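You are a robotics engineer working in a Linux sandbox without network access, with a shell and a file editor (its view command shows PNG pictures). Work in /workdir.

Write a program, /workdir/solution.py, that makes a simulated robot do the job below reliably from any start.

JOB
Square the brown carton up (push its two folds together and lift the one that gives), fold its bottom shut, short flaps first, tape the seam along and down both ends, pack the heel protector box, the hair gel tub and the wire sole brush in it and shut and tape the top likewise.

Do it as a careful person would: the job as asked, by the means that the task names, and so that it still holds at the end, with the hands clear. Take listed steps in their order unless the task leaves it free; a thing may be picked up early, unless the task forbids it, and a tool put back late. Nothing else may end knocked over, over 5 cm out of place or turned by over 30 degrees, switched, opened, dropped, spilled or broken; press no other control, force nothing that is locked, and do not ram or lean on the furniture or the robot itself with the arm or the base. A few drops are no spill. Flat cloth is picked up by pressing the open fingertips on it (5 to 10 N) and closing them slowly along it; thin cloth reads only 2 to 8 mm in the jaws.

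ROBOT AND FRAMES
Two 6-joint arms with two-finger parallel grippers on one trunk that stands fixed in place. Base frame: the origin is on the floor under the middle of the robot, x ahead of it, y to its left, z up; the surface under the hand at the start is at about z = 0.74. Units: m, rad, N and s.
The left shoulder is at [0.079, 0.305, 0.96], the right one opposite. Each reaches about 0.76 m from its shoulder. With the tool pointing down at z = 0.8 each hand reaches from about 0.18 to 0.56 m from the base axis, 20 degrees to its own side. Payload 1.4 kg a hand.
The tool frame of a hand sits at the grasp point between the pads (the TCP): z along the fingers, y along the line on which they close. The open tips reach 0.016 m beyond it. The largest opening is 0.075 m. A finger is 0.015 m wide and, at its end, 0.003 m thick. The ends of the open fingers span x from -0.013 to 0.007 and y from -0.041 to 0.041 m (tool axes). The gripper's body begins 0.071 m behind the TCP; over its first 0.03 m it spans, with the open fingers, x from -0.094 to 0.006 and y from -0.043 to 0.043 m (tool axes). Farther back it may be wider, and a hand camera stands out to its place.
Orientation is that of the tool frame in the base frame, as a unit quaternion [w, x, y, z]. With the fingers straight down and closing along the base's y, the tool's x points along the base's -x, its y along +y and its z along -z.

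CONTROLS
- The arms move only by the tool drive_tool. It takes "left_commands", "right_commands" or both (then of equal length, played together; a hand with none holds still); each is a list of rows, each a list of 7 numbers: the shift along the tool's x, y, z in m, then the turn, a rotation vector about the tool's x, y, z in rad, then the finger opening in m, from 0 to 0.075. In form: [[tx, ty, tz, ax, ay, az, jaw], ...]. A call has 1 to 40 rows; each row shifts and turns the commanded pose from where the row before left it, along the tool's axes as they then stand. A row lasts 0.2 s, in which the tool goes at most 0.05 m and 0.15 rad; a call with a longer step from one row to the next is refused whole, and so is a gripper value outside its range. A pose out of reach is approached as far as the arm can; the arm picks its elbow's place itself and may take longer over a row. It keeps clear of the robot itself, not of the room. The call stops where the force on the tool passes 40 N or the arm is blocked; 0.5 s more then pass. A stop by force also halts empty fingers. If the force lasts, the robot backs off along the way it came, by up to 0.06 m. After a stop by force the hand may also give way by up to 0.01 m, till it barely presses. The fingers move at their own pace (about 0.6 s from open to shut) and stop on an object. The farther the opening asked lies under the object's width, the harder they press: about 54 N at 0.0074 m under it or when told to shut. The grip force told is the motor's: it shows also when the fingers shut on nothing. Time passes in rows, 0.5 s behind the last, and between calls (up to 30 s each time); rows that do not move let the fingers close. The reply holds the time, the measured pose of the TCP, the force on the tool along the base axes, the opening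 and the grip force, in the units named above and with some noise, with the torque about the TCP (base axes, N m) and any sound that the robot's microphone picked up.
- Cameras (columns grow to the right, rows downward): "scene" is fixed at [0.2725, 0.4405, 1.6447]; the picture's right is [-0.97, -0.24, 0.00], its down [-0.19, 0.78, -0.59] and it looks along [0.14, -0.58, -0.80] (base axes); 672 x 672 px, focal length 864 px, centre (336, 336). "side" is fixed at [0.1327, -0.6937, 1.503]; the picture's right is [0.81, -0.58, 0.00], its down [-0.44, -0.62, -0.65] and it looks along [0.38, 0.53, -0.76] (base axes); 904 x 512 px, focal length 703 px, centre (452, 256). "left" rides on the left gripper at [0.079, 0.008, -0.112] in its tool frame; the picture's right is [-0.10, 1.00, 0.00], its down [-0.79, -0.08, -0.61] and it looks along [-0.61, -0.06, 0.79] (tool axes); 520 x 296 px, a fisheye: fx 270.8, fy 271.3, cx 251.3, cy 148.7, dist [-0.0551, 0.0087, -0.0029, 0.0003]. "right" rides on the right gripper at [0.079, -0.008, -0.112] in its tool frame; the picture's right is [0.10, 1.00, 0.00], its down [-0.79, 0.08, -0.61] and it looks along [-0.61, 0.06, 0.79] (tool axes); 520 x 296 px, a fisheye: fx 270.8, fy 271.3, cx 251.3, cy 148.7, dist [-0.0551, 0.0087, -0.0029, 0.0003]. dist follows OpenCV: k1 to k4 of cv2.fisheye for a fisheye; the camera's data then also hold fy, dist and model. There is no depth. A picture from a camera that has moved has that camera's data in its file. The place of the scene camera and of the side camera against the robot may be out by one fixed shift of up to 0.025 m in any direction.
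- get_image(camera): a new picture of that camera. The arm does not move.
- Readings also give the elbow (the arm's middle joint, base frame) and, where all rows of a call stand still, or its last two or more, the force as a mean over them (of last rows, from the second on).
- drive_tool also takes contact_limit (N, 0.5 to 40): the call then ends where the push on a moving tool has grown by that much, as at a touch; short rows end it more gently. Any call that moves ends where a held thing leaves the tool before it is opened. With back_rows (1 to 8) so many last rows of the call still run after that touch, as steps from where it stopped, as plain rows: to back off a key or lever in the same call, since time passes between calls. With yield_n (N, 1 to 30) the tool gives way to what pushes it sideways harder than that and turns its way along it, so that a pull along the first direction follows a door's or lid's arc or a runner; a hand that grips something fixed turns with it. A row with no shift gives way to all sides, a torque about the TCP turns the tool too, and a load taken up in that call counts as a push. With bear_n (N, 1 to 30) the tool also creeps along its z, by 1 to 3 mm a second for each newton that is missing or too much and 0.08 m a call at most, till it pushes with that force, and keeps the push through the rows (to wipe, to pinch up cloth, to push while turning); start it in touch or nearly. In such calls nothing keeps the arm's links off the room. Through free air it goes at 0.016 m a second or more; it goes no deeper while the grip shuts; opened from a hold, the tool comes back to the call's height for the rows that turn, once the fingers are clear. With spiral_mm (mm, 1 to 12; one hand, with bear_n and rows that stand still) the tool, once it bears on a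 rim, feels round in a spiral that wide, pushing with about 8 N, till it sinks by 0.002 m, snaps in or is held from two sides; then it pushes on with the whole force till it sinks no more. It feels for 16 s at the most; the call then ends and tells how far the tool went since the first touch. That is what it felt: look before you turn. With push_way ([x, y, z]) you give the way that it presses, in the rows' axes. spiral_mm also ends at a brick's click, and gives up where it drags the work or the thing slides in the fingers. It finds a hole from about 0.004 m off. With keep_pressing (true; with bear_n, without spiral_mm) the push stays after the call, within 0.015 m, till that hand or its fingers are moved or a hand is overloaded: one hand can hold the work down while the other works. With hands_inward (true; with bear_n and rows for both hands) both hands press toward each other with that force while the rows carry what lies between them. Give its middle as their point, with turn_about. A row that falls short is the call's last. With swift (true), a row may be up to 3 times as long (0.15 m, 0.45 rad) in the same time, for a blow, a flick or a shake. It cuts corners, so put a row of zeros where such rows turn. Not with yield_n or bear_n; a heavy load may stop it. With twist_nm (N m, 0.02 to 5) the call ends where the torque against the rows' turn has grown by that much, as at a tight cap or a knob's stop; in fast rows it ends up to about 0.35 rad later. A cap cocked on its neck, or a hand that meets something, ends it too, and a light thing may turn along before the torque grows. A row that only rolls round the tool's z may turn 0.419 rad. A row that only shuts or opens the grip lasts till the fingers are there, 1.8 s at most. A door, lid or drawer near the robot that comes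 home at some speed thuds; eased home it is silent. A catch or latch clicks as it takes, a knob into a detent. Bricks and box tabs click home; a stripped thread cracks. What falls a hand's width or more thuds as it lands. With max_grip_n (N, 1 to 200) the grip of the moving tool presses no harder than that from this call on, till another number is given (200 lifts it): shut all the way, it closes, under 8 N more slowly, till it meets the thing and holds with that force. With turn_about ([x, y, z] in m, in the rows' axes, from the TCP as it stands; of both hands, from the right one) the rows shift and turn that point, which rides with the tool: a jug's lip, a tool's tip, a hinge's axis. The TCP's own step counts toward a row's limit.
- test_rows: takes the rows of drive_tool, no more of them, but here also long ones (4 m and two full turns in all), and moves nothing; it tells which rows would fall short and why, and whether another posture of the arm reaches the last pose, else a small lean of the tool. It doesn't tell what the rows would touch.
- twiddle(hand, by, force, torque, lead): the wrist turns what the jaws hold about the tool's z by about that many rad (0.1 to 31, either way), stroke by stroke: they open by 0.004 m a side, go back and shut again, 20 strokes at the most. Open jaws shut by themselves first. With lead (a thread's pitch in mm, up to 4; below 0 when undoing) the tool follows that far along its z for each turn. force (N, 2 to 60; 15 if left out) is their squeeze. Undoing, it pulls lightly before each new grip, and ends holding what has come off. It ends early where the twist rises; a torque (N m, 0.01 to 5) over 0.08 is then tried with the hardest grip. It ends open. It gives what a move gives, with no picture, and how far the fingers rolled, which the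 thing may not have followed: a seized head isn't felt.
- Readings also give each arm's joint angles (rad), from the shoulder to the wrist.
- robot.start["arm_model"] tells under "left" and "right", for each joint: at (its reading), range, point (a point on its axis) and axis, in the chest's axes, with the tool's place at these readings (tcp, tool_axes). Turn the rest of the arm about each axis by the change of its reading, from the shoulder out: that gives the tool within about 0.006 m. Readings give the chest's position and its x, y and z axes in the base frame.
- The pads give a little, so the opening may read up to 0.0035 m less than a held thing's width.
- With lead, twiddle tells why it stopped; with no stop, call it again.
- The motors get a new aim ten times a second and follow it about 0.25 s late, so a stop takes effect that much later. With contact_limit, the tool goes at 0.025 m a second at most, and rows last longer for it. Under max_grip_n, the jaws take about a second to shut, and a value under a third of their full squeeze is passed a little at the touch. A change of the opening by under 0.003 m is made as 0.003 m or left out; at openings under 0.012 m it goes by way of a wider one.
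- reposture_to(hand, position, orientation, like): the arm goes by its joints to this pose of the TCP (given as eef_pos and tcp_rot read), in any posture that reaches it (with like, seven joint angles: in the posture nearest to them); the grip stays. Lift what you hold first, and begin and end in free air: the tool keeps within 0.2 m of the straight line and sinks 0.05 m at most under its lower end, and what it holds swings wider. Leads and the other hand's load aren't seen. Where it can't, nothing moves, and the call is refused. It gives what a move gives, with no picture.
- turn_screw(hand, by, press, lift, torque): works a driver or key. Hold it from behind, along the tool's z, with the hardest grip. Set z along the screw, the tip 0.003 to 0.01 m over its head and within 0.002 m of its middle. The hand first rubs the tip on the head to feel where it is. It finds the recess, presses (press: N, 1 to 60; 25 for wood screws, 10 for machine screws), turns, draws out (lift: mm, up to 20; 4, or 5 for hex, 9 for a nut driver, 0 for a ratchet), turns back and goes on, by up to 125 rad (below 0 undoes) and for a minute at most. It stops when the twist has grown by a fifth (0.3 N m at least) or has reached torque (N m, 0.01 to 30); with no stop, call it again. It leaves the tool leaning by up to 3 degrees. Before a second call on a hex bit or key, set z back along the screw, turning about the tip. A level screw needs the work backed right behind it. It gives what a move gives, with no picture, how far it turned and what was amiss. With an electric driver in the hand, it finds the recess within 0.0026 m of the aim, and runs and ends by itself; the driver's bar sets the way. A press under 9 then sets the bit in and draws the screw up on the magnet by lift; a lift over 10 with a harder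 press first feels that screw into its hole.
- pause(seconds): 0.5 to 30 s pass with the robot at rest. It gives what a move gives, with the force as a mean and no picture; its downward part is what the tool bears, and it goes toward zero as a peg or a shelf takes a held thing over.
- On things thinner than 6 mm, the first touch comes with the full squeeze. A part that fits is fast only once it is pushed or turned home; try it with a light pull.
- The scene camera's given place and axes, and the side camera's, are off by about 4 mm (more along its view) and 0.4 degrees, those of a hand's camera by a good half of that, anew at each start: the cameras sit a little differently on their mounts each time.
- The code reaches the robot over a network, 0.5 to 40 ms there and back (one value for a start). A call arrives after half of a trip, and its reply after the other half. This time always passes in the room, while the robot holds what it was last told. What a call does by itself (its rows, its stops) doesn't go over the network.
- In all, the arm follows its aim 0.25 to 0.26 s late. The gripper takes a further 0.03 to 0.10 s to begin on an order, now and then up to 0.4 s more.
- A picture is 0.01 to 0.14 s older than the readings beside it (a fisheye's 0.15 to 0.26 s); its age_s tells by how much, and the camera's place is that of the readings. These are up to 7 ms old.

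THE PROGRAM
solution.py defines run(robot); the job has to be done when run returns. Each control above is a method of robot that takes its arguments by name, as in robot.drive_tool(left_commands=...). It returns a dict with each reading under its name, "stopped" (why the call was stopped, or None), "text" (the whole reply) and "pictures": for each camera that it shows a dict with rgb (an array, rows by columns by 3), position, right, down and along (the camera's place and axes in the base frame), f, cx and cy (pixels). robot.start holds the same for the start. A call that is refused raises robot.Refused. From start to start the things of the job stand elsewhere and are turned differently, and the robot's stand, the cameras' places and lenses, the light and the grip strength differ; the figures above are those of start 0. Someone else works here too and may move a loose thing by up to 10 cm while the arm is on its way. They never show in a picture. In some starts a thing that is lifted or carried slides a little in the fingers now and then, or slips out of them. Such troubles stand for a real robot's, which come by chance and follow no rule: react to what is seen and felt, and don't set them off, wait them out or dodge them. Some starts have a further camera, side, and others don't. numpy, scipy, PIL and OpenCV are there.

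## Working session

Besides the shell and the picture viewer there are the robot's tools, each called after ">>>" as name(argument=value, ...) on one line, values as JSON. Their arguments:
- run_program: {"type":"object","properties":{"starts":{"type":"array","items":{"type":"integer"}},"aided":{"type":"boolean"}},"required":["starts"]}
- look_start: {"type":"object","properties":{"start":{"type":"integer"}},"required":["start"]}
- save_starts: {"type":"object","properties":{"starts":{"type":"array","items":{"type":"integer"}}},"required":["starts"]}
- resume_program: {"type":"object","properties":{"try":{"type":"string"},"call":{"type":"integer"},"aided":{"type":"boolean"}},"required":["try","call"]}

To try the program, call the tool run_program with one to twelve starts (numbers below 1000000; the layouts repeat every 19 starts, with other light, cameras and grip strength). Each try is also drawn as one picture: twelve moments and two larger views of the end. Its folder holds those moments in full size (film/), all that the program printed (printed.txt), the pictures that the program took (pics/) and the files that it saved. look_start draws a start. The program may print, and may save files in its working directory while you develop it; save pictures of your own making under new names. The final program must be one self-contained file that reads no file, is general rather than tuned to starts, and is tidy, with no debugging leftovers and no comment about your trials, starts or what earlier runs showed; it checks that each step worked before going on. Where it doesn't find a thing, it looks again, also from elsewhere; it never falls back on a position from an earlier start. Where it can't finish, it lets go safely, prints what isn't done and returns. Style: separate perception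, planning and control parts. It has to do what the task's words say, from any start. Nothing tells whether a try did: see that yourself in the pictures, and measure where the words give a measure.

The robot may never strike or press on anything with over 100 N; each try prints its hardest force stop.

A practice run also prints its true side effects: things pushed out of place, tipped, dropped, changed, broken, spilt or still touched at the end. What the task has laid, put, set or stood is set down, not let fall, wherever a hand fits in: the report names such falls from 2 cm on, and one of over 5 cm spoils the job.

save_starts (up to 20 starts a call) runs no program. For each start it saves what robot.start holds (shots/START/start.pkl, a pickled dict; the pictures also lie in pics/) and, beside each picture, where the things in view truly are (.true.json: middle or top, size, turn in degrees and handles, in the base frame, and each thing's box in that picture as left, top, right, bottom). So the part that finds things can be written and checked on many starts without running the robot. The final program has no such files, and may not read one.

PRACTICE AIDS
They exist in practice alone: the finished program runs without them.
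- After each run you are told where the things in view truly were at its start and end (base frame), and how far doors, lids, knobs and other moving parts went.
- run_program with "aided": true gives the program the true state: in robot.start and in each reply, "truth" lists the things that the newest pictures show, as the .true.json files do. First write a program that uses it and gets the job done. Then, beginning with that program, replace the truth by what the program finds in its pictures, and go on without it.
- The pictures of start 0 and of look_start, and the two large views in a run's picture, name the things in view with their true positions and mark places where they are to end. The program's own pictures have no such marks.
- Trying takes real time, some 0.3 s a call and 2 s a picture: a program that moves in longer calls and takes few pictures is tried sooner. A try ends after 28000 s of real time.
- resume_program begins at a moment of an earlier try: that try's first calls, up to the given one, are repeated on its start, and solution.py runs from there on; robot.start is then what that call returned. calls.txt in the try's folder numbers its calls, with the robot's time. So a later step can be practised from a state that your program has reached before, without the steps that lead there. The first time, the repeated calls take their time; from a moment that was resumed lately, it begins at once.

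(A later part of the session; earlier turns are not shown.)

```bash
cd /workdir; sed -n 301,600p src/b9_plans.py
```

```text
    for arm, side, out in ((left, LEFT, -X), (right, RIGHT, X)):
        stages = []
        for i, (T, off, push) in enumerate(moments):
            slant = sign * (last + (first - last) * np.interp(i, (3, 8), (1, 0)))
            turns = moments[min(i, 9)][0][:3, :3] @ rot(spin * out) @ axes(-out, Z) @ rot(slant * X) @ rot(cant * Y)
            spot = apply(T, out * (Carton.LENGTH / 2 + Carton.CARD + off) + vec(0, -0.037, 0.008))
            stages.append(Stage(pose(spot - (turns @ pad[..., None])[..., 0], turns),
                                around(blocks, carton.moved(T), [(side, 0)]), -T[:3, :3] @ out * push))
        paths[arm] = choose(arm, stages, OPEN, (np.abs(cant) + 0.3 * np.abs(first - last))[:, 0], 0.004)
        if paths[arm] is None:
            return None
    return paths


# =============================================================================
# Planning: shutting the flaps
# =============================================================================

SHORTS_IN = {LEFT: 90 * DEG, RIGHT: 90 * DEG}
BRACING = 42 * DEG  # from this angle on a short flap keeps the sleeve square
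CREASE_JAW = 0.064


def plan_roll(arm, carton, side, blocks):
    """A path for fingers that pinch a long flap at its left end, turn it in about its hinge and let it come back.

    They point nearly along the hinge, or the broad side of the hand would meet the opposite flap.
    """
    along = np.sign(carton.flap(side, 1)[:3, 0] @ carton.frame[:3, 0])
    slants = np.arange(65, 111, 2.5) * DEG
    inward = np.outer(np.sin(slants), X * along) - np.outer(np.cos(slants), Z)
    pinch = pose((-along * 0.083, Carton.CARD / 2, 0.044), np.concatenate([axes(inward, Y), axes(inward, -Y)]))
    back = pinch @ pose(-Z * 0.05)
    first = carton.flaps[1][side]
    moments = [(first, back, 0), (first, pinch, 0), (min(first, 0), pinch, 5)]
    moments += [(a, pinch, 7) for a in np.linspace(0, 82 * DEG, 6)[1:]]
    moments += [(66 * DEG, pinch, 4), (42 * DEG, pinch, 0), (42 * DEG, back, 0)]
    stages = []
    for angle, grip, push in moments:
        state = carton.folded({**SHORTS_IN, side: angle})
        solid = [panel for key, panel in state.panels().items() if key not in ((side, 1), (side, 0), (LEFT, 1), (LEFT, 0))]
        stages.append(Stage(state.flap(side, 1) @ grip, around(blocks + solid), -Z * push))
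    return choose(arm, stages, 0.01, 2 * np.tile(np.abs(slants - 85 * DEG), 2), 0.004)


def plan_brace(left, right, carton, goal, blocks):
    """Paths for two hands that pinch the short flaps, bring the standing sleeve to a place and shear it square.

    The right one then turns its flap part way in, where it keeps the sleeve square, and later lets it come back. It
    slants far to the near side, to leave room for the other one.
    """
    halfway = carton.sheared(shifted(blend(carton.frame, goal, 0.5), Z * 0.003), carton.skew / 2)
    sheared, square = carton.sheared(shifted(goal, Z * 0.002), -7 * DEG), carton.sheared(goal, 0)
    if not passes(carton, [halfway.frame, goal], blocks):
        return None

    def stages(side, pinch, bend, then, claims):
        angle = carton.flaps[1][side] + bend
        moments = [(halfway, angle, 0, 0), (sheared, angle, 0, 0), (square, angle, 0, 2), *((square, *moment) for moment in then)]
        moments = [(carton, poses, 0) for poses in closing_in(carton, side, pinch, bend)] + [
            (state, state.flap(side, 1, angle) @ shifted(pinch, Z * back), push) for state, angle, back, push in moments]
        return [at_flap(state, side, poses, blocks, claim, push) for (state, poses, push), claim in zip(moments, claims)]

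    first = carton.flaps[1][RIGHT]
    then = [(a, 0, 2) for a in np.linspace(first, max(first, BRACING), 4)[1:]] + [(15 * DEG, *rest) for rest in ((0, 4), (0, 0), (0.05, 0))]
    choices = stages(RIGHT, pinches([0.025 * np.sign(carton.flap(RIGHT, 1)[:3, 0] @ carton.frame[:3, 1])])[1], 0, then, [None] * 12)
    brace = choose(right, choices, 0.02, 10 * np.abs(choices[5].poses[:, :3, 2] @ goal[:3, 1] - 0.8))
    if brace is None:
        return None
    claims, (along, pinch) = [right.claim([stage], 0.004) for stage in brace[:9] + brace[8:9]], pinches((-0.02, 0, 0.02))
    for angle in (-24 * DEG, -32 * DEG):
        then = [(angle, 0, 2)] * 3 + [(angle, 0.04, 0)]
        hold = choose(left, stages(LEFT, pinch, angle - carton.flaps[1][LEFT], then, claims), PINCH_JAW, 5 * np.abs(along) + np.abs(pinch[:, 0, 2]))
        if hold:
            return {left: hold, right: brace}
    return None


def plan_crease(arm, carton, side, blocks, early, late):
    """A path for open fingers that fold a short flap in and then pinch it against its wall, so that it stays down.

    One finger leads the flap and the other ends up outside the wall. The claims of the other arm are given for the time
    till the flap is level and for the time after.
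    """
    wall, f = carton.wall(side), carton.frame[:3, 1]
    out = wall[:3, 1]
    turns = np.array([rot(out * pitch) @ rot(np.cross(Z, out) * lean) @ axes(-Z, out * sign) for sign in (1, -1)
                      for pitch in np.arange(-50, 51, 5) * DEG for lean in np.arange(5, 26, 5) * DEG])
    aside, turns = each(np.arange(-0.02, 0.031, 0.01), turns)
    inward = -turns[:, :, 1] * np.sign(turns[:, :, 1] @ out)[:, None]

    def stage(angle, point, finger, claim):
        state = carton.folded({side: angle})
        poses = pose(point + np.outer(aside, f) - inward * finger - turns @ TIP, turns)
        return Stage(poses, around(blocks, state, [(side, 1)], claim))

    angles = np.linspace(min(carton.flaps[1][side], 90 * DEG), 90 * DEG, 6)
    stages = [stage(a, apply(carton.flap(side, 1, a), (0, Carton.CARD + off, 0.05)), CREASE_JAW / 2 + 0.004, early)
              for a, off in zip([angles[0], *angles], [0.016] + [0] * 6)]
    for angle, depth in ((110, 0.025), (130, 0.046), (130, -0.08)):
        stages.append(stage(angle * DEG, apply(wall, (0, -0.011, Carton.HINGE[0] - depth)), 0.0, late))
    stages.insert(0, Stage(shifted(stages[0].poses, Z * 0.03 + out * 0.01), stages[0].space))
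    return choose(arm, stages, CREASE_JAW, 10 * np.abs(aside) + 2 * np.abs(inward[:, 2] - 0.25), -0.006)


def plan_tuck(arm, carton, blocks, early, late):
    """A path for a fingertip that folds the right flap in and keeps it down while the near flap is turned over it.

    The claims of the other arm are given for the time before and the time after the short flap is down.
    """
    aside, turns = each((0.015, 0.025), TURNS[TURNS[:, 2, 2] < -0.6])

    def stage(angle, off, near, claim):
        state = carton.folded({RIGHT: angle, NEAR: near})
        flap = state.flap(RIGHT, 1)
        share = np.clip(angle / (80 * DEG), 0, 1)
        point = apply(flap, (0, Carton.CARD + off, 0.047)) + np.outer(share * aside, carton.frame[:3, 1])
        return Stage(touching(point, flap[:3, 1], turns), around(blocks, state, [(RIGHT, 1)], claim))

    angles = np.linspace(min(carton.flaps[1][RIGHT], 80 * DEG), 102 * DEG, 7)
    stages = [stage(a, off, 0, early) for a, off in zip([angles[0], *angles], [0.018] + [0] * 7)]
    stages += [stage(angles[-1], 0, near * DEG, late) for near in (45, 80)]
    stages.append(Stage(shifted(stages[-1].poses, Z * 0.08), stages[-1].space))
    stages.insert(0, Stage(shifted(stages[0].poses, Z * 0.03 + carton.frame[:3, 0] * 0.01), stages[0].space))
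    facing = -turns[:, :, 2] @ carton.flap(RIGHT, 1, angles[0])[:3, 1]
    return choose(arm, stages, SHUT, np.where(facing > 0.05, 1 + turns[:, 2, 2], np.inf), -0.002)


CLAMPING = [(0.075, OPEN), (0.035, OPEN), (0.025, 0.058), (0.014, 0.038), (0.005, 0.027), (-0.002, 0.027)]  # height, opening


def plan_clamp(arm, carton, blocks):
    """A path for open fingers that come down on both long flaps and draw together as these shut."""
    u, f = carton.frame[:3, 0], carton.frame[:3, 1]
    turns = turns_about(f)
    shut = around(blocks, carton.folded(dict.fromkeys(range(4), 90 * DEG)), ALL)
    seam = apply(carton.frame, (-0.06, 0, Carton.HINGE[1] + Carton.CARD))
    stages = [Stage(touching(seam + Z * height, Z, turns), shut) for height, _ in CLAMPING]
    stages.append(Stage(stages[-1].poses, shut, -Z * 14))
    path = choose(arm, stages, 0.06, 2 * np.abs(turns[:, :, 2] @ u - 0.65))
    return path and path[:-1]


# =============================================================================
# Planning: taping
# =============================================================================

_END, _TOP = Carton.LENGTH / 2 + Carton.CARD + Gun.RADIUS, Carton.HINGE[1] + Carton.CARD + Gun.RADIUS
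# The roller's x and z on the carton, the gun's tilt in degrees, and its push along x and downward.
UP_AND_ON = [(_END + 0.03, 0, 0, 0, 0), (_END, 0, 0, 0, 0), *((_END - 0.005, z, 0, -5, 0) for z in (0, 0.02, 0.04)),
             (_END - 0.005, _TOP - 0.005, 0, -2, 0), (0.095, _TOP + 0.002, 5, 0, 0), (0.07, _TOP, 8, 0, 0),
             (0.06, _TOP, 10, 0, 4), *((x, _TOP, 12, 0, 8) for x in (0.05, 0.03, 0.01))]
ALONG = [(x, _TOP, tilt, 0, 8) for x, tilt in ((-0.015, 22), (-0.04, 33), (-0.06, 44), (-0.08, 55))]
OVER = [(-0.097, _TOP, 58, 0, 5), (-0.115, _TOP - 0.002, 60, 0, 1), (-_END - 0.01, 0.04, 62, 0, 0), (-_END - 0.006, 0.022, 62, 0, 0)]
DOWN = [(-_END, z, 62, 5, 0) for z in (0.022, 0.011, 0)]
CUTTING = [(-_END, 0, tilt, 2, 0) for tilt in (52, 44, 36, 28, 20)]


def plan_taping(carton, hold, moments):
    """The path of the hand for some moments of the taping; hold is the gun's frame in the hand's."""
    u = carton.frame[:3, 0]
    path = []
    for x, z, tilt, along, down in moments:
        turn = rot(np.cross(u, Z) * tilt * DEG) @ np.column_stack([-Z, u, np.cross(u, Z)])
        path.append((pose(apply(carton.frame, (x, 0, z)) - turn @ Gun.ROLLER, turn) @ inverse(hold), u * along - Z * down))
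    return path


def can_tape(arm, carton, hold):
    """Whether the hand reaches all of the way."""
    return min(arm.margin(*stage) for stage in plan_taping(carton, hold, UP_AND_ON + ALONG + OVER + DOWN + CUTTING[:-1])) > 0.03


def plan_steady(arm, carton, blocks, claim):
    """A path for a fingertip that presses the shut carton on the table, beside the tape."""
    spot, turns = each([(x, y, Carton.HINGE[1] + Carton.CARD) for x in (-0.03, 0, 0.03, 0.06) for y in (0, 0.035)], TURNS[::2])
    space = around(blocks, carton, ALL, claim)
    stages = [Stage(touching(apply(carton.frame, spot) + Z * h, Z, turns), space, -Z * push) for h, push in ((0.03, 0), (0, 0), (0, 13))]
    return choose(arm, stages, SHUT, 1.5 * (1 + turns[:, 2, 2]), 0.004)


SHUTTING_PLACES = vec(0.44, -0.21, -56 * DEG), vec(0.47, -0.22, -55 * DEG)  # x, y and yaw for the bottom and for the top


def can_shut(left, right, carton, blocks):
    """Whether the hands can do all that has to be done at the open end of the carton where it stands."""
    creased = carton.folded({LEFT: 85 * DEG})
    if not (can_tape(right, carton, inverse(Gun.TAPING[0])) and plan_clamp(left, carton, blocks)
            and plan_roll(left, creased.folded({NEAR: SPRUNG}), FAR, blocks)):
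        return False
    roll, brace = plan_roll(left, creased, NEAR, blocks), plan_brace(left, right, carton, carton.frame, blocks)
    return bool(roll and brace and plan_crease(left, carton.folded({LEFT: -12 * DEG, RIGHT: BRACING}), LEFT, blocks,
                                               *(right.claim([stage], 0.004) for stage in brace[right][8:10]))
                and plan_tuck(right, creased, blocks, left.claim(roll[2:3], 0.004), left.claim(roll[3:], 0.016))
                and all(plan_stow(right, carton, good) for good in GOODS if carton.taped))


def shutting_place(left, right, sealed, blocks):
    """The place nearest to the best one where the carton can be shut once so many of its ends are sealed."""
    carton, best = Carton(np.eye(4)), SHUTTING_PLACES[sealed]
    carton = carton.with_tape().flipped() if sealed else carton
    changes = [vec(x, y, yaw * DEG) for x in (0, 0.015, -0.015, 0.03) for y in (0, -0.02, 0.02) for yaw in (0, 5, -5)]
    places = [best + change for change in sorted(changes, key=lambda change: np.linalg.norm(change * (1, 1, 0.2)))]
    return next((place for place in places if can_shut(left, right, carton.standing(*place), blocks)), best)


# =============================================================================
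# Planning: taking things and setting them down
# =============================================================================

STOWING_TILT = 12


def taking(grips, space):
    """The stages in which a thing is taken at one of the tool poses and lifted."""
    return [Stage(T, space) for T in (grips @ pose(-Z * 0.07), grips, shifted(grips, Z * 0.04))]


def plan_transfer(arm, grips, start, goal, space, jaw, cost=0.0):
    """The stages of taking a thing by one of the grips, followed by those of the same grip at the goal."""
    return choose(arm, taking(start @ grips, space) + taking(goal @ grips, space), jaw, cost, 0.002)


def good_grips(point, tilts, leans=(0,)):
    """Grips across a good at a point, with the hand's camera toward its +x and raised by the tilts (degrees)."""
    turns = np.array([rot(X * lean * DEG) @ hand(math.pi) @ rot(Y * tilt * DEG) for tilt in tilts for lean in leans])
    return pose(point - turns @ TIP, turns)


def plan_stow(arm, carton, good):
    """A path that lowers a good to its slot in the carton.

    The hand only just fits between the short flaps: tilted, with its camera over the one that is nearer to the slot.
    """
    yaws, end = np.arange(-8, 9, 2) * DEG, np.sign(good.slot[0])
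    floor = Carton.CARD - Carton.HINGE[1] + good.grip[2]
    space = around([], carton, [(side, -1) for side in range(4)])
    entering = [((0.05 * end, y, floor + height), lean * DEG) for y, height, lean in ((0.004, 0.19, 16), (0.008, 0.135, 10), (0.005, 0.09, 4))]
    moments = entering + [((*good.slot, floor + height), good.lean) for height in (0.045, 0.03, 0.018, 0.008, 0)]
    stages = [Stage(carton.frame @ pose(place, rot(X * lean) @ rot(np.outer(yaws + math.pi * (end < 0), Z)))
                    @ good_grips(np.zeros(3), [STOWING_TILT]), space) for place, lean in moments]
    return choose(arm, stages, good.size[1], 8 * np.abs(yaws), -0.02)


def fetching_grips(good):
    """The grips by which a good can be stowed, and what speaks against each."""
    grips = good_grips(good.grip, STOWING_TILT + np.array([-6, 0, 6]), (-12, -6, 0, 6, 12))
    cost = 5 * np.abs(grips[:, 2, 0] - math.sin(STOWING_TILT * DEG)) + 5 * np.abs(grips[:, 2, 1])
    return (good.alike[:, None] @ grips).reshape(-1, 4, 4), np.tile(cost, len(good.alike))


def plan_fetch(arm, good, frame, space):
    grips, cost = fetching_grips(good)
    return choose(arm, taking(frame @ grips, space), good.jaw, cost, 0.002)


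def plan_relay(giver, taker, good, frame, board, blocks, carton):
    """A transfer by which one hand puts a good down within reach of the other."""
    places = np.array([pose((x, y, TABLE), rot(Z * yaw)) for x in np.arange(0.3, 0.52, 0.03) for y in np.arange(-0.09, 0.2, 0.03)
                       for yaw in np.arange(0, 360, 20) * DEG])
    outline = np.array([(x, y, 0.004, 0) for x in (-0.5, -0.25, 0, 0.25, 0.5) for y in (-0.5, 0.5)]) * (*good.size[:2], 1, 1)
    on_board = (np.abs(placed(inverse(board.frame) @ places, outline)[..., :2]) < board.half[:2] - 0.006).all((1, 2))
    places[on_board, 2, 3] += 2 * board.half[2]
    clear = [Obstacles(these).distances(placed(places, outline)).min((1, 2)) for these in ([*blocks, *carton.panels().values()], [board])]
    places = places[(clear[0] > 0.025) & (on_board | (clear[1] > 0.015))]
    space = around(blocks, carton, floors=[board])
    grips, cost = fetching_grips(good)
    poses = places[:, None] @ grips[cost < 0.01][::max(1, len(good.alike) // 4)]
    margin = np.min([taker.kin.margin(stage.poses) for stage in taking(poses, space)], 0)
    roomy = space.room(taker.body, taker.held(good.jaw), taker.kin.joints(poses)) > 0.002
    margin = np.where(roomy, margin, 0).max(1)
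    places, margin = places[margin > 0.2], margin[margin > 0.2]
    grips = (good.alike[::max(1, len(good.alike) // 8), None] @ good_grips(good.grip * Z, range(-40, 41, 10), range(-20, 21, 10))).reshape(-1, 4, 4)
    grips = grips[np.min([giver.kin.margin(stage.poses) for stage in taking(frame @ grips, space)], 0) > 0.05]
    which, grips = each(range(len(places)), grips)
    which = which.astype(int)
    cost = 2 + 2 * grips[:, 2, 2] + 3 * np.abs(grips[:, 2, 1]) - 3 * np.minimum(margin[which], 0.4)
    return plan_transfer(giver, grips, frame, places[which], space, good.jaw, cost) if len(which) else None
```

```bash
cd /workdir; cat src/c_control.py src/d0_hands.py
```

```text
# =============================================================================
# Control
# =============================================================================

ROW_TIME, MAX_ROWS = 0.2, 40
STIFFNESS = vec(80, 80, 80, 10, 10, 10)  # N m per rad, from the shoulder to the wrist
LEVERS = vec(0.5, 0.5, 0.35, 0.25, 0.19, 0.06)  # about how far the fingertips are from each joint's axis
FINGERTIP = vec(0, 0, 0.016)
NO_FORCE = np.zeros(3)
# An arm that ends a call much farther from its command counts as blocked: in a firm push, and in a light one.
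MAX_STRAIN, LIGHT_STRAIN = 0.114, 0.085


class Trouble(Exception):
    """A step that did not work."""


class OutOfReach(Trouble):
    """A step that cannot be done where the thing now is."""


class Arm:
    """One arm: its model, its last reading, its true pose by that, the pose aimed at and the pose that it was told for it."""

    def __init__(self, side, reading, model):
        self.side = side
        self.flaws = Flaws(Kinematics(model[side], np.array(reading["chest position"])))
        self.body = Body(self.flaws.nominal)
        self.kin = self.body.kin = self.flaws.kin
        self.carry()
        self.read(reading)
        self.aim, self.told, self.adrift = self.pose, self.reading, False
        self.push = NO_FORCE  # the force that the working point of the tool is to exert
        self.trim = np.zeros(6)  # what is added to the joints against friction and unforeseen loads
        self.jaw = OPEN if self.width > OPEN - 0.003 else self.width

    def read(self, reading):
        w, x, y, z = reading[self.side + "_tcp_rot"]
        self.reading = pose(reading[self.side + "_eef_pos"], Rotation.from_quat([x, y, z, w]).as_matrix())
        self.force = np.array(reading.get(self.side + "_mean force", reading[self.side + "_ft_force"]))
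        self.moment = np.array(reading[self.side + "_moment"])
        self.width = reading[self.side + "_grip_width"]
        self.q = np.array(reading[self.side + "_joint angles"])[[0, 1, 3, 4, 5, 6]]
        self.stance = self.q, self.kin.burden(self.q, self.weight_at, self.weight)
        self.pose = self.flaws.true(self.reading, *self.stance)

    def calibrate(self, flaws):
        """Take a better guess at the arm's flaws; the arm itself stays where it is."""
        before, self.flaws, self.kin, self.body.kin = self.pose, flaws, flaws.kin, flaws.kin
        self.pose = flaws.true(self.reading, *self.stance)
        self.aim = self.pose @ inverse(before) @ self.aim

    def carry(self, cargo=np.zeros((0, 4)), weight=0.0, weight_at=np.zeros(3)):
        """Note what the hand holds: its balls, its weight and where that acts."""
        self.cargo, self.weight, self.weight_at, self.point = cargo, weight, weight_at, FINGERTIP

    def relax(self):
        """Aim at where the hand is."""
        self.aim, self.push, self.trim = self.pose, NO_FORCE, np.zeros(6)

    @property
    def lag(self):
        """From where the working point is to where it is aimed, leaving out the way in which it pushes."""
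        lag = apply(self.aim, self.point) - apply(self.pose, self.point)
        return lag - self.push * (self.push @ lag) / max(self.push @ self.push, 1e-9)

    def give(self, T, push):
        """The posture at a pose, and how far its soft joints give way under the load and the push."""
        q = self.kin.joints(T)
        torque = sum((force[..., None, :] @ self.kin.jacobian(q, apply(T, point))[..., :3, :])[..., 0, :]
                     for point, force in ((self.point, push), (self.weight_at, Z * self.weight)))
        return q, torque / STIFFNESS

    def loaded(self, T, push, strain=MAX_STRAIN):
        """The pose to tell so that the soft arm stands at T while it bears its load and pushes."""
        q, give = self.give(T, push)
        behind = (T if gap(T, self.pose)[0] < 0.04 else self.aim)[:3, 3] - self.pose[:3, 3]
        motors = q - self.flaws.sag * self.kin.burden(q, self.weight_at, self.weight)
        shares = np.arange(25, -1, -1)[:, None] / 25
        told = self.flaws.nominal.forward(motors + shares * (give + self.trim)) @ inverse(self.kin.forward(q)) @ T
        bearable = np.linalg.norm(told[:, :3, 3] - told[-1, :3, 3] + behind, axis=1) < strain
        return told[bearable.argmax() if bearable.any() else -1]

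    def retrim(self, most, gain=0.8):
        """Make up for what the arm trails behind its aim, with about so many newtons at most."""
        limit = most * LEVERS / STIFFNESS
        wanted = shifted(self.aim, apply(self.pose, self.point) + self.lag - apply(self.aim, self.point))
        self.trim = np.clip(self.trim + gain * (self.kin.joints(wanted) - self.kin.joints(self.pose)), -limit, limit)

    def margin(self, T, push=NO_FORCE):
        """How far (rad) the arm stays from its limits at a pose, and at the pose that it is told for that."""
        q, give = self.give(T, push)
        return np.minimum(self.kin.margin(T), self.kin.slack(q + give))

    def held(self, jaw=None):
        """The balls that ride on the tool: its cargo, then the hand."""
        return np.vstack([self.cargo, self.body.hand(max(self.jaw, self.width) if jaw is None else jaw)])

    def claim(self, path=None, jaw=None):
        """The room that the arm takes from the other one along a path: truly, and as the robot reckons it."""
        held, stances = self.held(jaw), [self.give(*stage) for stage in path or [(self.aim, self.push)]]
        return np.hstack([(self.body.balls(q, held), self.body.reckoned(q + give, held)) for q, give in stances])


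class Rig:
    """The robot, driven by tool poses in the base frame. A stage is a pose, or a pose and a push."""

    def __init__(self, robot, model=None):
        self.robot = robot
        self.left, self.right = self.arms = [Arm(s, robot.start, model or robot.start["arm_model"]) for s in SIDES]
        self.reply, self.sound = robot.start, None

    def note(self, reply):
        """Take in a reply: the readings, and the last sound so far."""
        self.reply, self.sound = reply, [self.sound, *re.findall(r"heard:.*?(\w+)$", reply["text"], re.M)][-1]
        for arm in self.arms:
            arm.read(reply)
        return reply

    def follow(self, paths, jaws=None, speed=0.15, spin=0.6, strain=MAX_STRAIN, **options):
        """Lead the arms through their lists of stages, in step. Returns why it stopped just short of the end, or None."""
        jaws, paths = jaws or {}, dict(paths)
        for a in self.arms:
            if a.adrift:
                self._take_over(a)
                paths.setdefault(a, [(a.aim, a.push)])
        arms = [a for a in self.arms if a in paths or a in jaws]
        steps = {a: [(a.aim, a.push, a.told)] for a in arms}
        stages = max([len(p) for p in paths.values()] + [1])
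        for i in range(stages):
            goals, most = {}, strain if i == stages - 1 else MAX_STRAIN
            for a in arms:
                stage = paths[a][min(i, len(paths[a]) - 1)] if a in paths else (a.aim, a.push)
                aim, push = stage if isinstance(stage, tuple) else (stage, NO_FORCE)
                goals[a] = (aim, push, a.loaded(aim, push, most) if a in paths else a.told)
            gaps = [gap(steps[a][-1][2], goals[a][2]) for a in arms]
            count = max(1, *(math.ceil(max(d / speed, r / spin) / ROW_TIME - 1e-6) for d, r in gaps))
            for a in arms:
                start, goal = steps[a][-1], goals[a]
                steps[a] += [(blend(start[0], goal[0], s), (1 - s) * start[1] + s * goal[1], blend(start[2], goal[2], s))
                             for s in np.arange(1, count + 1) / count]
        for a in arms:
            a.jaw = float(np.clip(jaws.get(a, a.jaw), SHUT, OPEN))
        for first in range(0, len(steps[arms[0]]) - 1, MAX_ROWS):
            parts = {a: steps[a][first:first + MAX_ROWS + 1] for a in arms}
            rows = {a.side + "_commands": [self._row(A[2], B[2], a.jaw) for A, B in zip(p, p[1:])]
                    for a, p in parts.items()}
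            reply = self.note(self.robot.drive_tool(**rows, **options))
            stopped = reply["stopped"] or ("out of reach" if "out of reach" in reply["text"] else None)
            for a in arms:
                a.aim, a.push, a.told = steps[a][-1] if stopped else parts[a][-1]
            if stopped:
                for a in self.arms if reply["stopped"] else arms:
                    a.trim, a.adrift = a.trim / 2, True
                if "force" in stopped or max(gap(a.pose, a.aim)[0] for a in arms) > 0.035:
                    for a in self.arms:
                        a.relax()
                    raise Trouble(stopped)
                return stopped
        return None

    def _take_over(self, arm):
        """After a stop the robot's command for the arm is not known; give it a new one where the arm stands."""
        x, y, z, w = Rotation.from_matrix(arm.reading[:3, :3]).as_quat()
        arm.told, arm.adrift = arm.reading, False
        try:
            self.note(self.robot.reposture_to(hand=arm.side, position=arm.told[:3, 3].tolist(), orientation=[w, x, y, z],
                                              like=np.insert(arm.q, 2, 0.0).tolist()))
        except self.robot.Refused as refusal:
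            print("The %s arm keeps the command that it was stopped with: %s" % (arm.side, refusal))

    @staticmethod
    def _row(A, B, jaw):
        step = inverse(A) @ B
        return [float(v) for v in (*step[:3, 3], *rotvec(step[:3, :3]), jaw)]

    def move(self, arm, *path, jaw=None, **options):
        return self.follow({arm: list(path)}, {} if jaw is None else {arm: jaw}, **options)

    def other(self, arm):
        return self.right if arm is self.left else self.left

    def travel(self, arm, goal, blocks, jaw=None, speed=0.24):
        """Take an arm through free air to a pose, round the blocks and the other arm."""
        arm.trim = np.zeros(6)
        held = arm.held(None if jaw is None else max(jaw, arm.width))
        route = find_route(arm.body, held, Obstacles(blocks, self.other(arm).claim()),
                           arm.kin.joints(arm.aim), arm.kin.joints(goal))
        if route is None:
            raise Trouble("the %s arm has no free way" % arm.side)
        path = []
        for a, b in zip(route, route[1:]):
            count = max(1, math.ceil(np.abs(b - a).max() / 0.02))
            path += [arm.kin.forward(a + (b - a) * k / count) for k in range(1, count + 1)]
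        rows = [arm.aim]
        for T, ahead in zip(path, path[1:]):
            far, turn = gap(rows[-1], ahead)
            if max(far / speed, turn / 0.7) > 0.9 * ROW_TIME:
                rows.append(T)
        self.move(arm, *rows[1:], goal, jaw=jaw, speed=speed, spin=0.7)

    def creep(self, paths, most=10.0, jaws=None, near=0.005, tries=3, speed=0.06, **options):
        """Lead the arms through their stages, catching up at each, so that they keep to the way against resistance."""
        for i in range(max(len(p) for p in paths.values())):
            lags = dict.fromkeys(paths, np.inf)
            for _ in range(tries):
                stopped = self.follow({a: [p[min(i, len(p) - 1)]] for a, p in paths.items()},
                                      {a: j[i] for a, j in (jaws or {}).items()}, speed=speed, **options)
                if stopped:
                    return stopped
                for a in paths:
                    stuck = np.linalg.norm(a.lag) > max(0.7 * lags[a], 0.01)
                    a.retrim(most, 2.0 if stuck else 0.8)
                    lags[a] = np.linalg.norm(a.lag)
                if max(lags.values()) < near:
                    break
        return None

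    def settle(self, arm, rounds=2):
        """Take out what the soft arm trails behind its aim in free air."""
        for _ in range(rounds):
            if max(np.multiply(gap(arm.pose, arm.aim), (1, 0.1))) < 0.002:
                break
            arm.retrim(8.0)
            self.move(arm, arm.aim)

    def grip(self, arm, jaw, **options):
        return self.follow({}, {arm: jaw}, **options)

    def rest(self, seconds=0.5):
        self.note(self.robot.pause(seconds=seconds))


# =============================================================================
# Control: what all steps are made of
# =============================================================================

# Each hand waits clear of the other one's work, with its camera toward the carton.
PARKS = {"left": pose((0.33, 0.3, 1.04), hand(-0.9, 0.6)), "right": pose((0.28, -0.55, 0.99), hand(0.35, 0.75))}
LOOKOUTS = vec((0.42, -0.2), (0.44, 0.14), (0.44, -0.55), (0.6, -0.6), (0.33, -0.65), (0.58, -0.1), (0.58, 0.2), (0.33, 0.2), (0.45, 0.42))


def part(paths, first, last=None):
    return {arm: path[first:last] for arm, path in paths.items()}


class Load:
    """A thing in a hand: its frame in the hand's, and the stages by which it was taken."""

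    def __init__(self, kind, hold, path):
        self.kind, self.hold, self.path = kind, hold, path


class Hands:
    """Both arms, guided by the eye."""

    def __init__(self, rig, eye):
        self.rig, self.eye = rig, eye
        self.left, self.right = rig.arms
        self.loads = {}

    @property
    def carton(self):
        return self.eye.carton

    def solids(self):
        return [TABLE_TOP, *TRUNK, *self.eye.blocks(), *(self.carton.blocks() if self.carton else ())]

    def waiting(self, arm):
        """The claim of the other arm while it waits."""
        other = self.rig.other(arm)
        return other.claim([(PARKS[other.side], NO_FORCE)], OPEN)

    # ----- looking

    def park(self, *arms):
        for arm in arms or self.rig.arms:
            if gap(arm.aim, PARKS[arm.side])[0] > 0.015:
                self.rig.travel(arm, PARKS[arm.side], self.solids(), OPEN)

    def view(self, arm, target, sought=(), wall=None):
        """Look at a point with that hand's camera from close by, once the other hand is out of the way."""
        other = self.rig.other(arm)
        self.park(other)
        path = plan_lookout(arm, target, self.solids(), other.claim(), wall)
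        self.rig.travel(arm, path[0][0] if path else PARKS[arm.side], self.solids(), OPEN)
        self.eye.look(sought=sought)

    def find(self, name, arm=None):
        """Look for a thing where it should be, and then from elsewhere."""
        eye, spots = self.eye, [vec(*spot, TABLE) for spot in LOOKOUTS]
        if eye.knows(name):
            spots = [eye.frame(name)[:3, 3]] + sorted(spots, key=lambda spot: math.dist(spot, eye.frame(name)[:3, 3]))
        for spot in spots:
            self.view(arm or (self.left if spot[1] > -0.05 else self.right), spot, [name])
            if eye.seen(name):
                return
            if eye.lost(name) and name != "carton":
                eye.forget(name)
            arm = None
        raise Trouble("the %s is not found" % name)

    def inspect(self, expected, arm):
        """See what a step has made of the carton."""
        self.eye.expect(expected)
        self.find("carton", arm)

    def glance(self, expected):
        """Look at the carton with the hands where they are."""
        self.eye.expect(expected)
        self.eye.look()

    # ----- getting to a thing

    def approach(self, paths, *jaws):
        """Bring the hands to the first stages of their paths."""
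        if not paths or not all(paths.values()):
            raise OutOfReach("the hands cannot get there")
        for (arm, path), jaw in reversed(list(zip(paths.items(), jaws))):
            self.rig.travel(arm, path[0][0], self.solids(), jaw)
        for arm in paths:
            self.rig.settle(arm)
        return paths

    def reach(self, name, plan, *jaws):
        """Approach the paths that plan() gives, look from there, and plan again if the thing is not where it was."""
        for _ in range(4):
            before, paths = self.eye.frame(name), self.approach(plan(), *jaws)
            self.eye.look([arm.side for arm in paths])
            if self.eye.lost(name):
                break
            moved = amiss(before, self.eye.frame(name))
            if moved < 0.015:
                return paths if moved < 0.004 else self.approach(plan(), *jaws)
        raise Trouble("the %s is not where it was" % name)

    def pinch(self, *arms):
        """Shut the fingers on flaps."""
        self.rig.follow({}, dict.fromkeys(arms, SHUT), max_grip_n=FULL_GRIP)
        if not all(0.0012 < arm.width < 0.006 for arm in arms):
            raise Trouble("the fingers missed a flap")

    # ----- taking and leaving

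    def take(self, arm, kind, plan):
        """Grip a thing and lift it by the first three stages of the path that plan() gives; returns all of that path."""
        rig = self.rig
        self.park(rig.other(arm))
        path = self.reach(kind.name, lambda: {arm: plan()}, kind.jaw)[arm]
        rig.move(arm, path[1], speed=0.08)
        rig.settle(arm)
        rig.grip(arm, SHUT, max_grip_n=kind.squeeze)
        DBG('took', kind.name, arm.width)
        if abs(arm.width - kind.girth) > 0.008:
            raise Trouble("the fingers missed the " + kind.name)
        self.loads[arm] = Load(kind, inverse(arm.pose) @ self.eye.forget(kind.name), path[:3])
        self.bear(arm)
        rig.move(arm, path[2], speed=0.08)
        self.bear(arm)
        return path

    def bear(self, arm, look=False):
        """Make sure that a hand still has its load, if need be see how that sits, and return it."""
        load = self.loads[arm]
        hold = self.eye.see_held(load.kind.name, arm, load.hold) if look else None
        if arm.width < load.kind.girth / 2:
            raise Trouble("the %s has slipped out" % load.kind.name)
        if look: DBG('held', None if hold is None else (I((inverse(load.hold) @ hold)[:3, 3], 1000), I(rotvec((inverse(load.hold) @ hold)[:3, :3]) / DEG)))
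        load.hold = load.hold if hold is None else hold
        arm.carry(placed(load.hold, load.kind.balls), load.kind.weight, apply(load.hold, load.kind.heavy_at))
        return load

    def release(self, arm, jaw):
        """Open the fingers and note where the load is left."""
        load = self.loads.pop(arm)
        arm.carry()
        self.eye.set_down(load.kind.name, arm.pose @ load.hold)
        self.rig.grip(arm, jaw)

    def put(self, arm, path=None):
        """Set the load down by the stages of taking it somewhere, or else where it came from."""
        rig, load = self.rig, self.bear(arm)
        back, there, lifted = path or load.path
        rig.travel(arm, lifted[0], self.solids(), speed=0.18)
        self.bear(arm)
        rig.settle(arm)
        rig.move(arm, there, speed=0.06)
        arm.carry()
        rig.move(arm, (there[0], -Z * 2), speed=0.06)
        rig.move(arm, there)
        self.release(arm, load.kind.jaw)
        rig.move(arm, back, speed=0.1)
        self.eye.look([arm.side])

    def withdraw(self, arm):
        """Ease off and draw a hand out of what it was doing."""
        arm.relax()
        self.rig.move(arm, arm.pose, speed=0.1)
        if arm not in self.loads and arm.jaw < arm.width - 0.001:
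            self.rig.grip(arm, arm.width + 0.016)
        path = plan_withdrawal(arm, Obstacles(self.solids(), self.rig.other(arm).claim()))
        if path:
            self.rig.move(arm, *path, speed=0.08)

    def let_go(self):
        """Put down what the hands hold and park them."""
        for arm, load in list(self.loads.items()):
            if arm.width < load.kind.girth / 2:
                self.release(arm, load.kind.jaw)
        for arm in self.rig.arms:
            if gap(arm.pose, PARKS[arm.side])[0] > 0.03:
                self.withdraw(arm)
        for arm in list(self.loads):
            self.park(self.rig.other(arm))
            self.put(arm)
        self.park()

    def achieve(self, done, step, tries):
        """Repeat a step till it is seen to have worked; after a mishap, let go and find the carton first."""
        upset = False
        for tried in range(tries + 1):
            try:
                if upset:
                    self.let_go()
                    if self.carton:
                        self.inspect(self.carton, self.right)
                    SHOW('again'); MARK()
                if done():
                    return True
                upset = False
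                if tried < tries:
                    step()
                    MARK()
            except Trouble as trouble:
                print("A step did not work:", trouble)
                WHERE(trouble)
                upset = True
        return False
```

```bash
cd /workdir; sed -n 1,240p src/d1_steps.py
```

```text
# =============================================================================
# The job, step by step
# =============================================================================

# Where both arms can do the work: x, y and yaw.
TIPPING_PLACE = (0.46, -0.22, -70 * DEG)
GAUGES = (0.005, 0.008, 0.003)  # openings of the hand that lifts the fold, as they are tried
TAPE_TINT = 0.25  # tape is at least so much deeper in colour than the card
GUN_PLACE = Gun.lying(0.39, -0.655, 24 * DEG)


def first_plan(plans, excuse):
    """The first of some tuples that ends with a path."""
    plan = next((plan for plan in plans if plan[-1]), None)
    if plan is None:
        raise OutOfReach(excuse)
    return plan


class Job(Hands):
    def __init__(self, rig, eye):
        super().__init__(rig, eye)
        self.gun_home, self.squeezes, self.sealed, self.places, self.stowed = None, 0, 0, {}, set()

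    @property
    def place(self):
        """Where the open end of the carton is worked on."""
        if self.sealed not in self.places:
            blocks = self.eye.blocks(but=[good.name for good in GOODS if self.sealed])
            self.places[self.sealed] = shutting_place(self.left, self.right, self.sealed, blocks)
            DBG('place', I(self.places[self.sealed] * (1000, 1000, 1 / DEG)))
        return self.places[self.sealed]

    def survey(self):
        """Find all things. Each hand looks at the carton first, which shows how its wrist truly stands."""
        eye = self.eye
        self.park()
        eye.look((), ["carton"])
        for arm, name, beside in ((self.left, TUB.name, LOOKOUTS[1]), (self.right, "gun", LOOKOUTS[2])):
            for target, guess in (("carton", LOOKOUTS[0]), (name, beside)):
                self.view(arm, eye.frame(target)[:3, 3] if eye.knows(target) else vec(*guess, TABLE), eye.KINDS)
        for name in eye.KINDS:
            if name != "board" and not eye.knows(name):
                self.find(name)
        self.gun_home = eye.frame("gun")

    # ----- squaring the carton up

    def slide(self, place):
        """Drag the flat carton nearer to where it can be squared."""
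        rig, blocks = self.rig, self.eye.blocks()
        goal, _ = first_plan(((goal, plan_slide(*rig.arms, self.carton, goal, blocks))
                              for goal in slides_toward(self.carton, place)), "the hands cannot drag the carton on")
        paths = self.reach("carton", lambda: plan_slide(*rig.arms, self.carton, goal, self.eye.blocks()), SHUT, SHUT)
        DBG('slide to', cs(goal))
        rig.follow(part(paths, 1, 3), speed=0.06)
        self.eye.expect(goal)
        rig.follow(part(paths, 3, 6), speed=0.08)
        rig.creep(part(paths, 6, 7), most=8)
        for arm in rig.arms:
            arm.trim = np.zeros(6)
        rig.follow(part(paths, 7), speed=0.08)
        self.inspect(goal, self.right)
        SHOW('slid')

    def squeeze(self, gauge):
        """Push the two folds together, lift the one that gives, and bend the sleeve over till it stays square."""
        left, right, rig = self.left, self.right, self.rig
        paths = self.reach("carton", lambda: plan_squeeze(left, right, self.carton, self.eye.blocks(), gauge), SHUT, gauge)
        sheet, u = self.carton, self.carton.frame[:3, 0]
        for i in range(1, 11):
            rig.follow(part(paths, i, i + 1), speed=0.06)
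        if math.dist(apply(left.pose, TIP), apply(right.pose, TIP)) > math.dist(apply(left.aim, TIP), apply(right.aim, TIP)) + 0.012:
            rig.follow({arm: [arm.pose, path[0]] for arm, path in paths.items()}, speed=0.06)
            self.squeezes += 1
            raise Trouble("no fold gives")
        self.eye.expect(Carton.lying(*sheet.foot, 5 * DEG))
        for i in range(11, 15):
            rig.follow(part(paths, i, i + 1), speed=0.06)
        rig.move(right, paths[right][15])
        rig.move(left, left.aim, shifted(paths[left][0][0], Z * 0.03 - u * 0.06), speed=0.1)
        for stage in paths[right][16:-2]:
            rig.move(right, stage, speed=0.06)
        rig.grip(right, 0.02)  # the fold may have caught between the fingers
        rig.move(right, *paths[right][-2:], speed=0.08)
        self.inspect(self.carton, right)
        SHOW('squared')

    def square_up(self):
        arms, blocks = self.rig.arms, self.eye.blocks()
        place = squaring_place(*arms, self.carton, blocks)
        if self.carton.flat and (amiss(self.carton.frame, place.frame) > 0.04 or not plan_squeeze(*arms, self.carton, blocks, 0.005)):
            self.slide(place)
        else:
            self.squeeze(GAUGES[self.squeezes % len(GAUGES)])

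    # ----- moving the carton

    def carry(self, x, y, yaw):
        """Take the carton by a long flap and stand it at a place, or near to that."""
        rig, blocks = self.rig, self.eye.blocks()
        if not self.carton.upright:
            self.eye.expect(self.carton.on_near_wall())
        goals = [self.carton.standing(x + ahead, y + aside, yaw + turn * DEG)
                 for turn in (0, -12, 12, -25) for ahead, aside in ((0, 0), (0.03, 0), (0, -0.03))]
        arm, goal, _ = first_plan(((arm, goal, plan_carry(arm, self.carton, goal.frame, blocks, self.waiting(arm)))
                                   for goal in goals for arm in rig.arms[::-1]), "no hand can carry the carton on")
        DBG('carry', arm.side, cs(goal), arm.note)
        self.park(rig.other(arm))
        path = self.reach("carton", lambda: {arm: plan_carry(arm, self.carton, goal.frame, blocks, self.waiting(arm))}, PINCH_JAW)[arm]
        rig.move(arm, *path[1:3], speed=0.06)
        self.pinch(arm)
        rig.move(arm, path[3], speed=0.08, spin=0.4)
        self.eye.expect(goal)
        rig.settle(arm, 1)
        rig.move(arm, *path[4:-2], speed=0.1, spin=0.5)
        rig.settle(arm)
        rig.move(arm, path[-2], speed=0.05)
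        rig.grip(arm, 0.03)
        rig.move(arm, path[-1], speed=0.08)
        self.inspect(goal, arm)
        SHOW('carried')

    def nudge(self, place):
        """Push the standing carton nearer to a place."""
        rig, blocks = self.rig, self.eye.blocks()
        arm, push, _ = first_plan(((arm, push, plan_nudge(arm, self.carton, *push, blocks, self.waiting(arm)))
                                   for push in pushes_toward(self.carton, *place) for arm in rig.arms), "no hand can push the carton on")
        DBG('nudge', arm.side, push, cs(pushed(self.carton, *push)))
        self.park(rig.other(arm))
        path = self.reach("carton", lambda: {arm: plan_nudge(arm, self.carton, *push, blocks, self.waiting(arm))}, SHUT)[arm]
        rig.move(arm, *path[1:], speed=0.05)
        self.inspect(pushed(self.carton, *push), arm)
        SHOW('nudged')

    def in_place(self, step):
        """Do a step at the open end of the standing carton, or else bring the carton to where that can be done."""
        if not self.carton.upright:
            return self.carry(*self.place)
        self.eye.expect(self.carton.facing(self.place[2]))
        try:
            step()
        except OutOfReach as trouble:
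            WHERE(trouble)
            if amiss(self.carton.frame, self.carton.standing(*self.place).frame) < 0.008:
                raise
            self.let_go()
            if self.carton.flaps[1].max() < 25 * DEG:
                self.carry(*self.place)
            else:
                self.nudge(self.place)

    def tip_over(self):
        """Lay the carton, which stands with its taped end up, on its far side, or else push it to where that can be done."""
        rig, blocks = self.rig, self.eye.blocks()
        goals = [self.carton.moved(Carton.lying(x, y, yaw * DEG).flipped().frame)
                 for yaw in (-100, -90) for x in (0.42, 0.45) for y in (-0.22, -0.26)]
        goal = next((goal for goal in goals if plan_clasp(*rig.arms, self.carton, goal.frame, blocks)), None)
        if goal is None:
            return self.nudge(TIPPING_PLACE)
        DBG('clasp', cs(goal), self.left.note, self.right.note)
        paths = self.reach("carton", lambda: plan_clasp(*rig.arms, self.carton, goal.frame, blocks), OPEN, OPEN)
        rig.follow(part(paths, 1, 3), speed=0.08)
        for i in range(3, 13):
            rig.follow(part(paths, i, i + 1), speed=0.06, spin=0.4)
        self.eye.expect(goal)
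        rig.follow(part(paths, 13), speed=0.06)
        self.inspect(goal, self.right)
        SHOW('tipped')

    def turn_over(self):
        taped_end_first = self.carton if 1 in self.carton.taped else self.carton.flipped()
        if taped_end_first.frame[2, 2] > 0.7:
            self.eye.expect(taped_end_first.facing(TIPPING_PLACE[2]))
            return self.tip_over()
        self.eye.expect(taped_end_first.flipped())
        if not self.carton.upright:
            self.carry(*self.place)

    # ----- the flaps

    def work_in(self, arm, path, steady):
        """Fold a short flap along a path while the other hand keeps to its stage.

        Where the flap's corner jams on a long flap the hand eases off, and the sleeve then slips square.
        """
        rig = self.rig
        for before, stage in zip(path, path[1:]):
            way = unit(stage[0][:3, 3] - before[0][:3, 3])
            for _ in range(5):
                stopped = rig.creep({arm: [stage], rig.other(arm): [steady]}, most=13, tries=3, near=0.009)
                if not stopped and arm.lag @ way < 0.013:
                    break
                SHOW('jam')
                arm.trim = np.zeros(6)
                rig.move(arm, shifted(arm.aim, -arm.lag - unit(arm.lag + 1e-6 * Z) * 0.006), speed=0.08)
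            else:
                raise Trouble("a short flap jams")

    def brace(self):
        """Bring the sleeve to its place with both hands and leave it square in the right one. Returns the rest of that hand's path."""
        left, right, rig, goal = self.left, self.right, self.rig, self.carton.standing(*self.place)
        paths = self.reach("carton", lambda: plan_brace(left, right, self.carton, goal.frame, self.eye.blocks()), PINCH_JAW, 0.03)
        rig.follow(part(paths, 1, 3), speed=0.06)
        self.pinch(left, right)
        SHOW('both')
        rig.follow(part(paths, 3, 4), speed=0.06, spin=0.4)
        rig.creep(part(paths, 4, 5), most=5, near=0.003, tries=2)
        SHOW('sheared')
        rig.creep(part(paths, 5, 6), most=5, near=0.003, tries=2)
        SHOW('square')
        rig.follow(part(paths, 6, 9), speed=0.06, spin=0.4)
        SHOW('turned')
        rig.grip(left, PINCH_JAW)
        left.trim = np.zeros(6)
        rig.move(left, paths[left][9], speed=0.1)
        self.glance(goal.sheared(goal.frame, 3 * DEG).folded({RIGHT: BRACING}))
        SHOW('braced')
        return paths[right][8:]

    def crease_left_flap(self):
        """Bend the left flap so far over that it stays down, while the right hand keeps the sleeve square."""
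        left, right, rig = self.left, self.right, self.rig
        brace = self.brace()
        crease = plan_crease(left, self.carton, LEFT, self.eye.blocks(), *(right.claim([stage], 0.004) for stage in brace[:2]))
        self.approach({left: crease}, CREASE_JAW)
        rig.move(left, crease[1], speed=0.1)
        self.work_in(left, crease[1:8], brace[0])
        right.trim = np.zeros(6)
        rig.move(right, brace[1], speed=0.08, spin=0.5)
        rig.creep({left: crease[8:10]}, most=12, near=0.008)
        rig.grip(left, 0.023)
        SHOW('pinched %.4f' % left.width)
        rig.grip(left, 0.052)
        left.trim = np.zeros(6)
        rig.move(left, crease[10], speed=0.15)
        rig.move(right, brace[2], speed=0.08, spin=0.5)
        rig.grip(right, 0.03)
```

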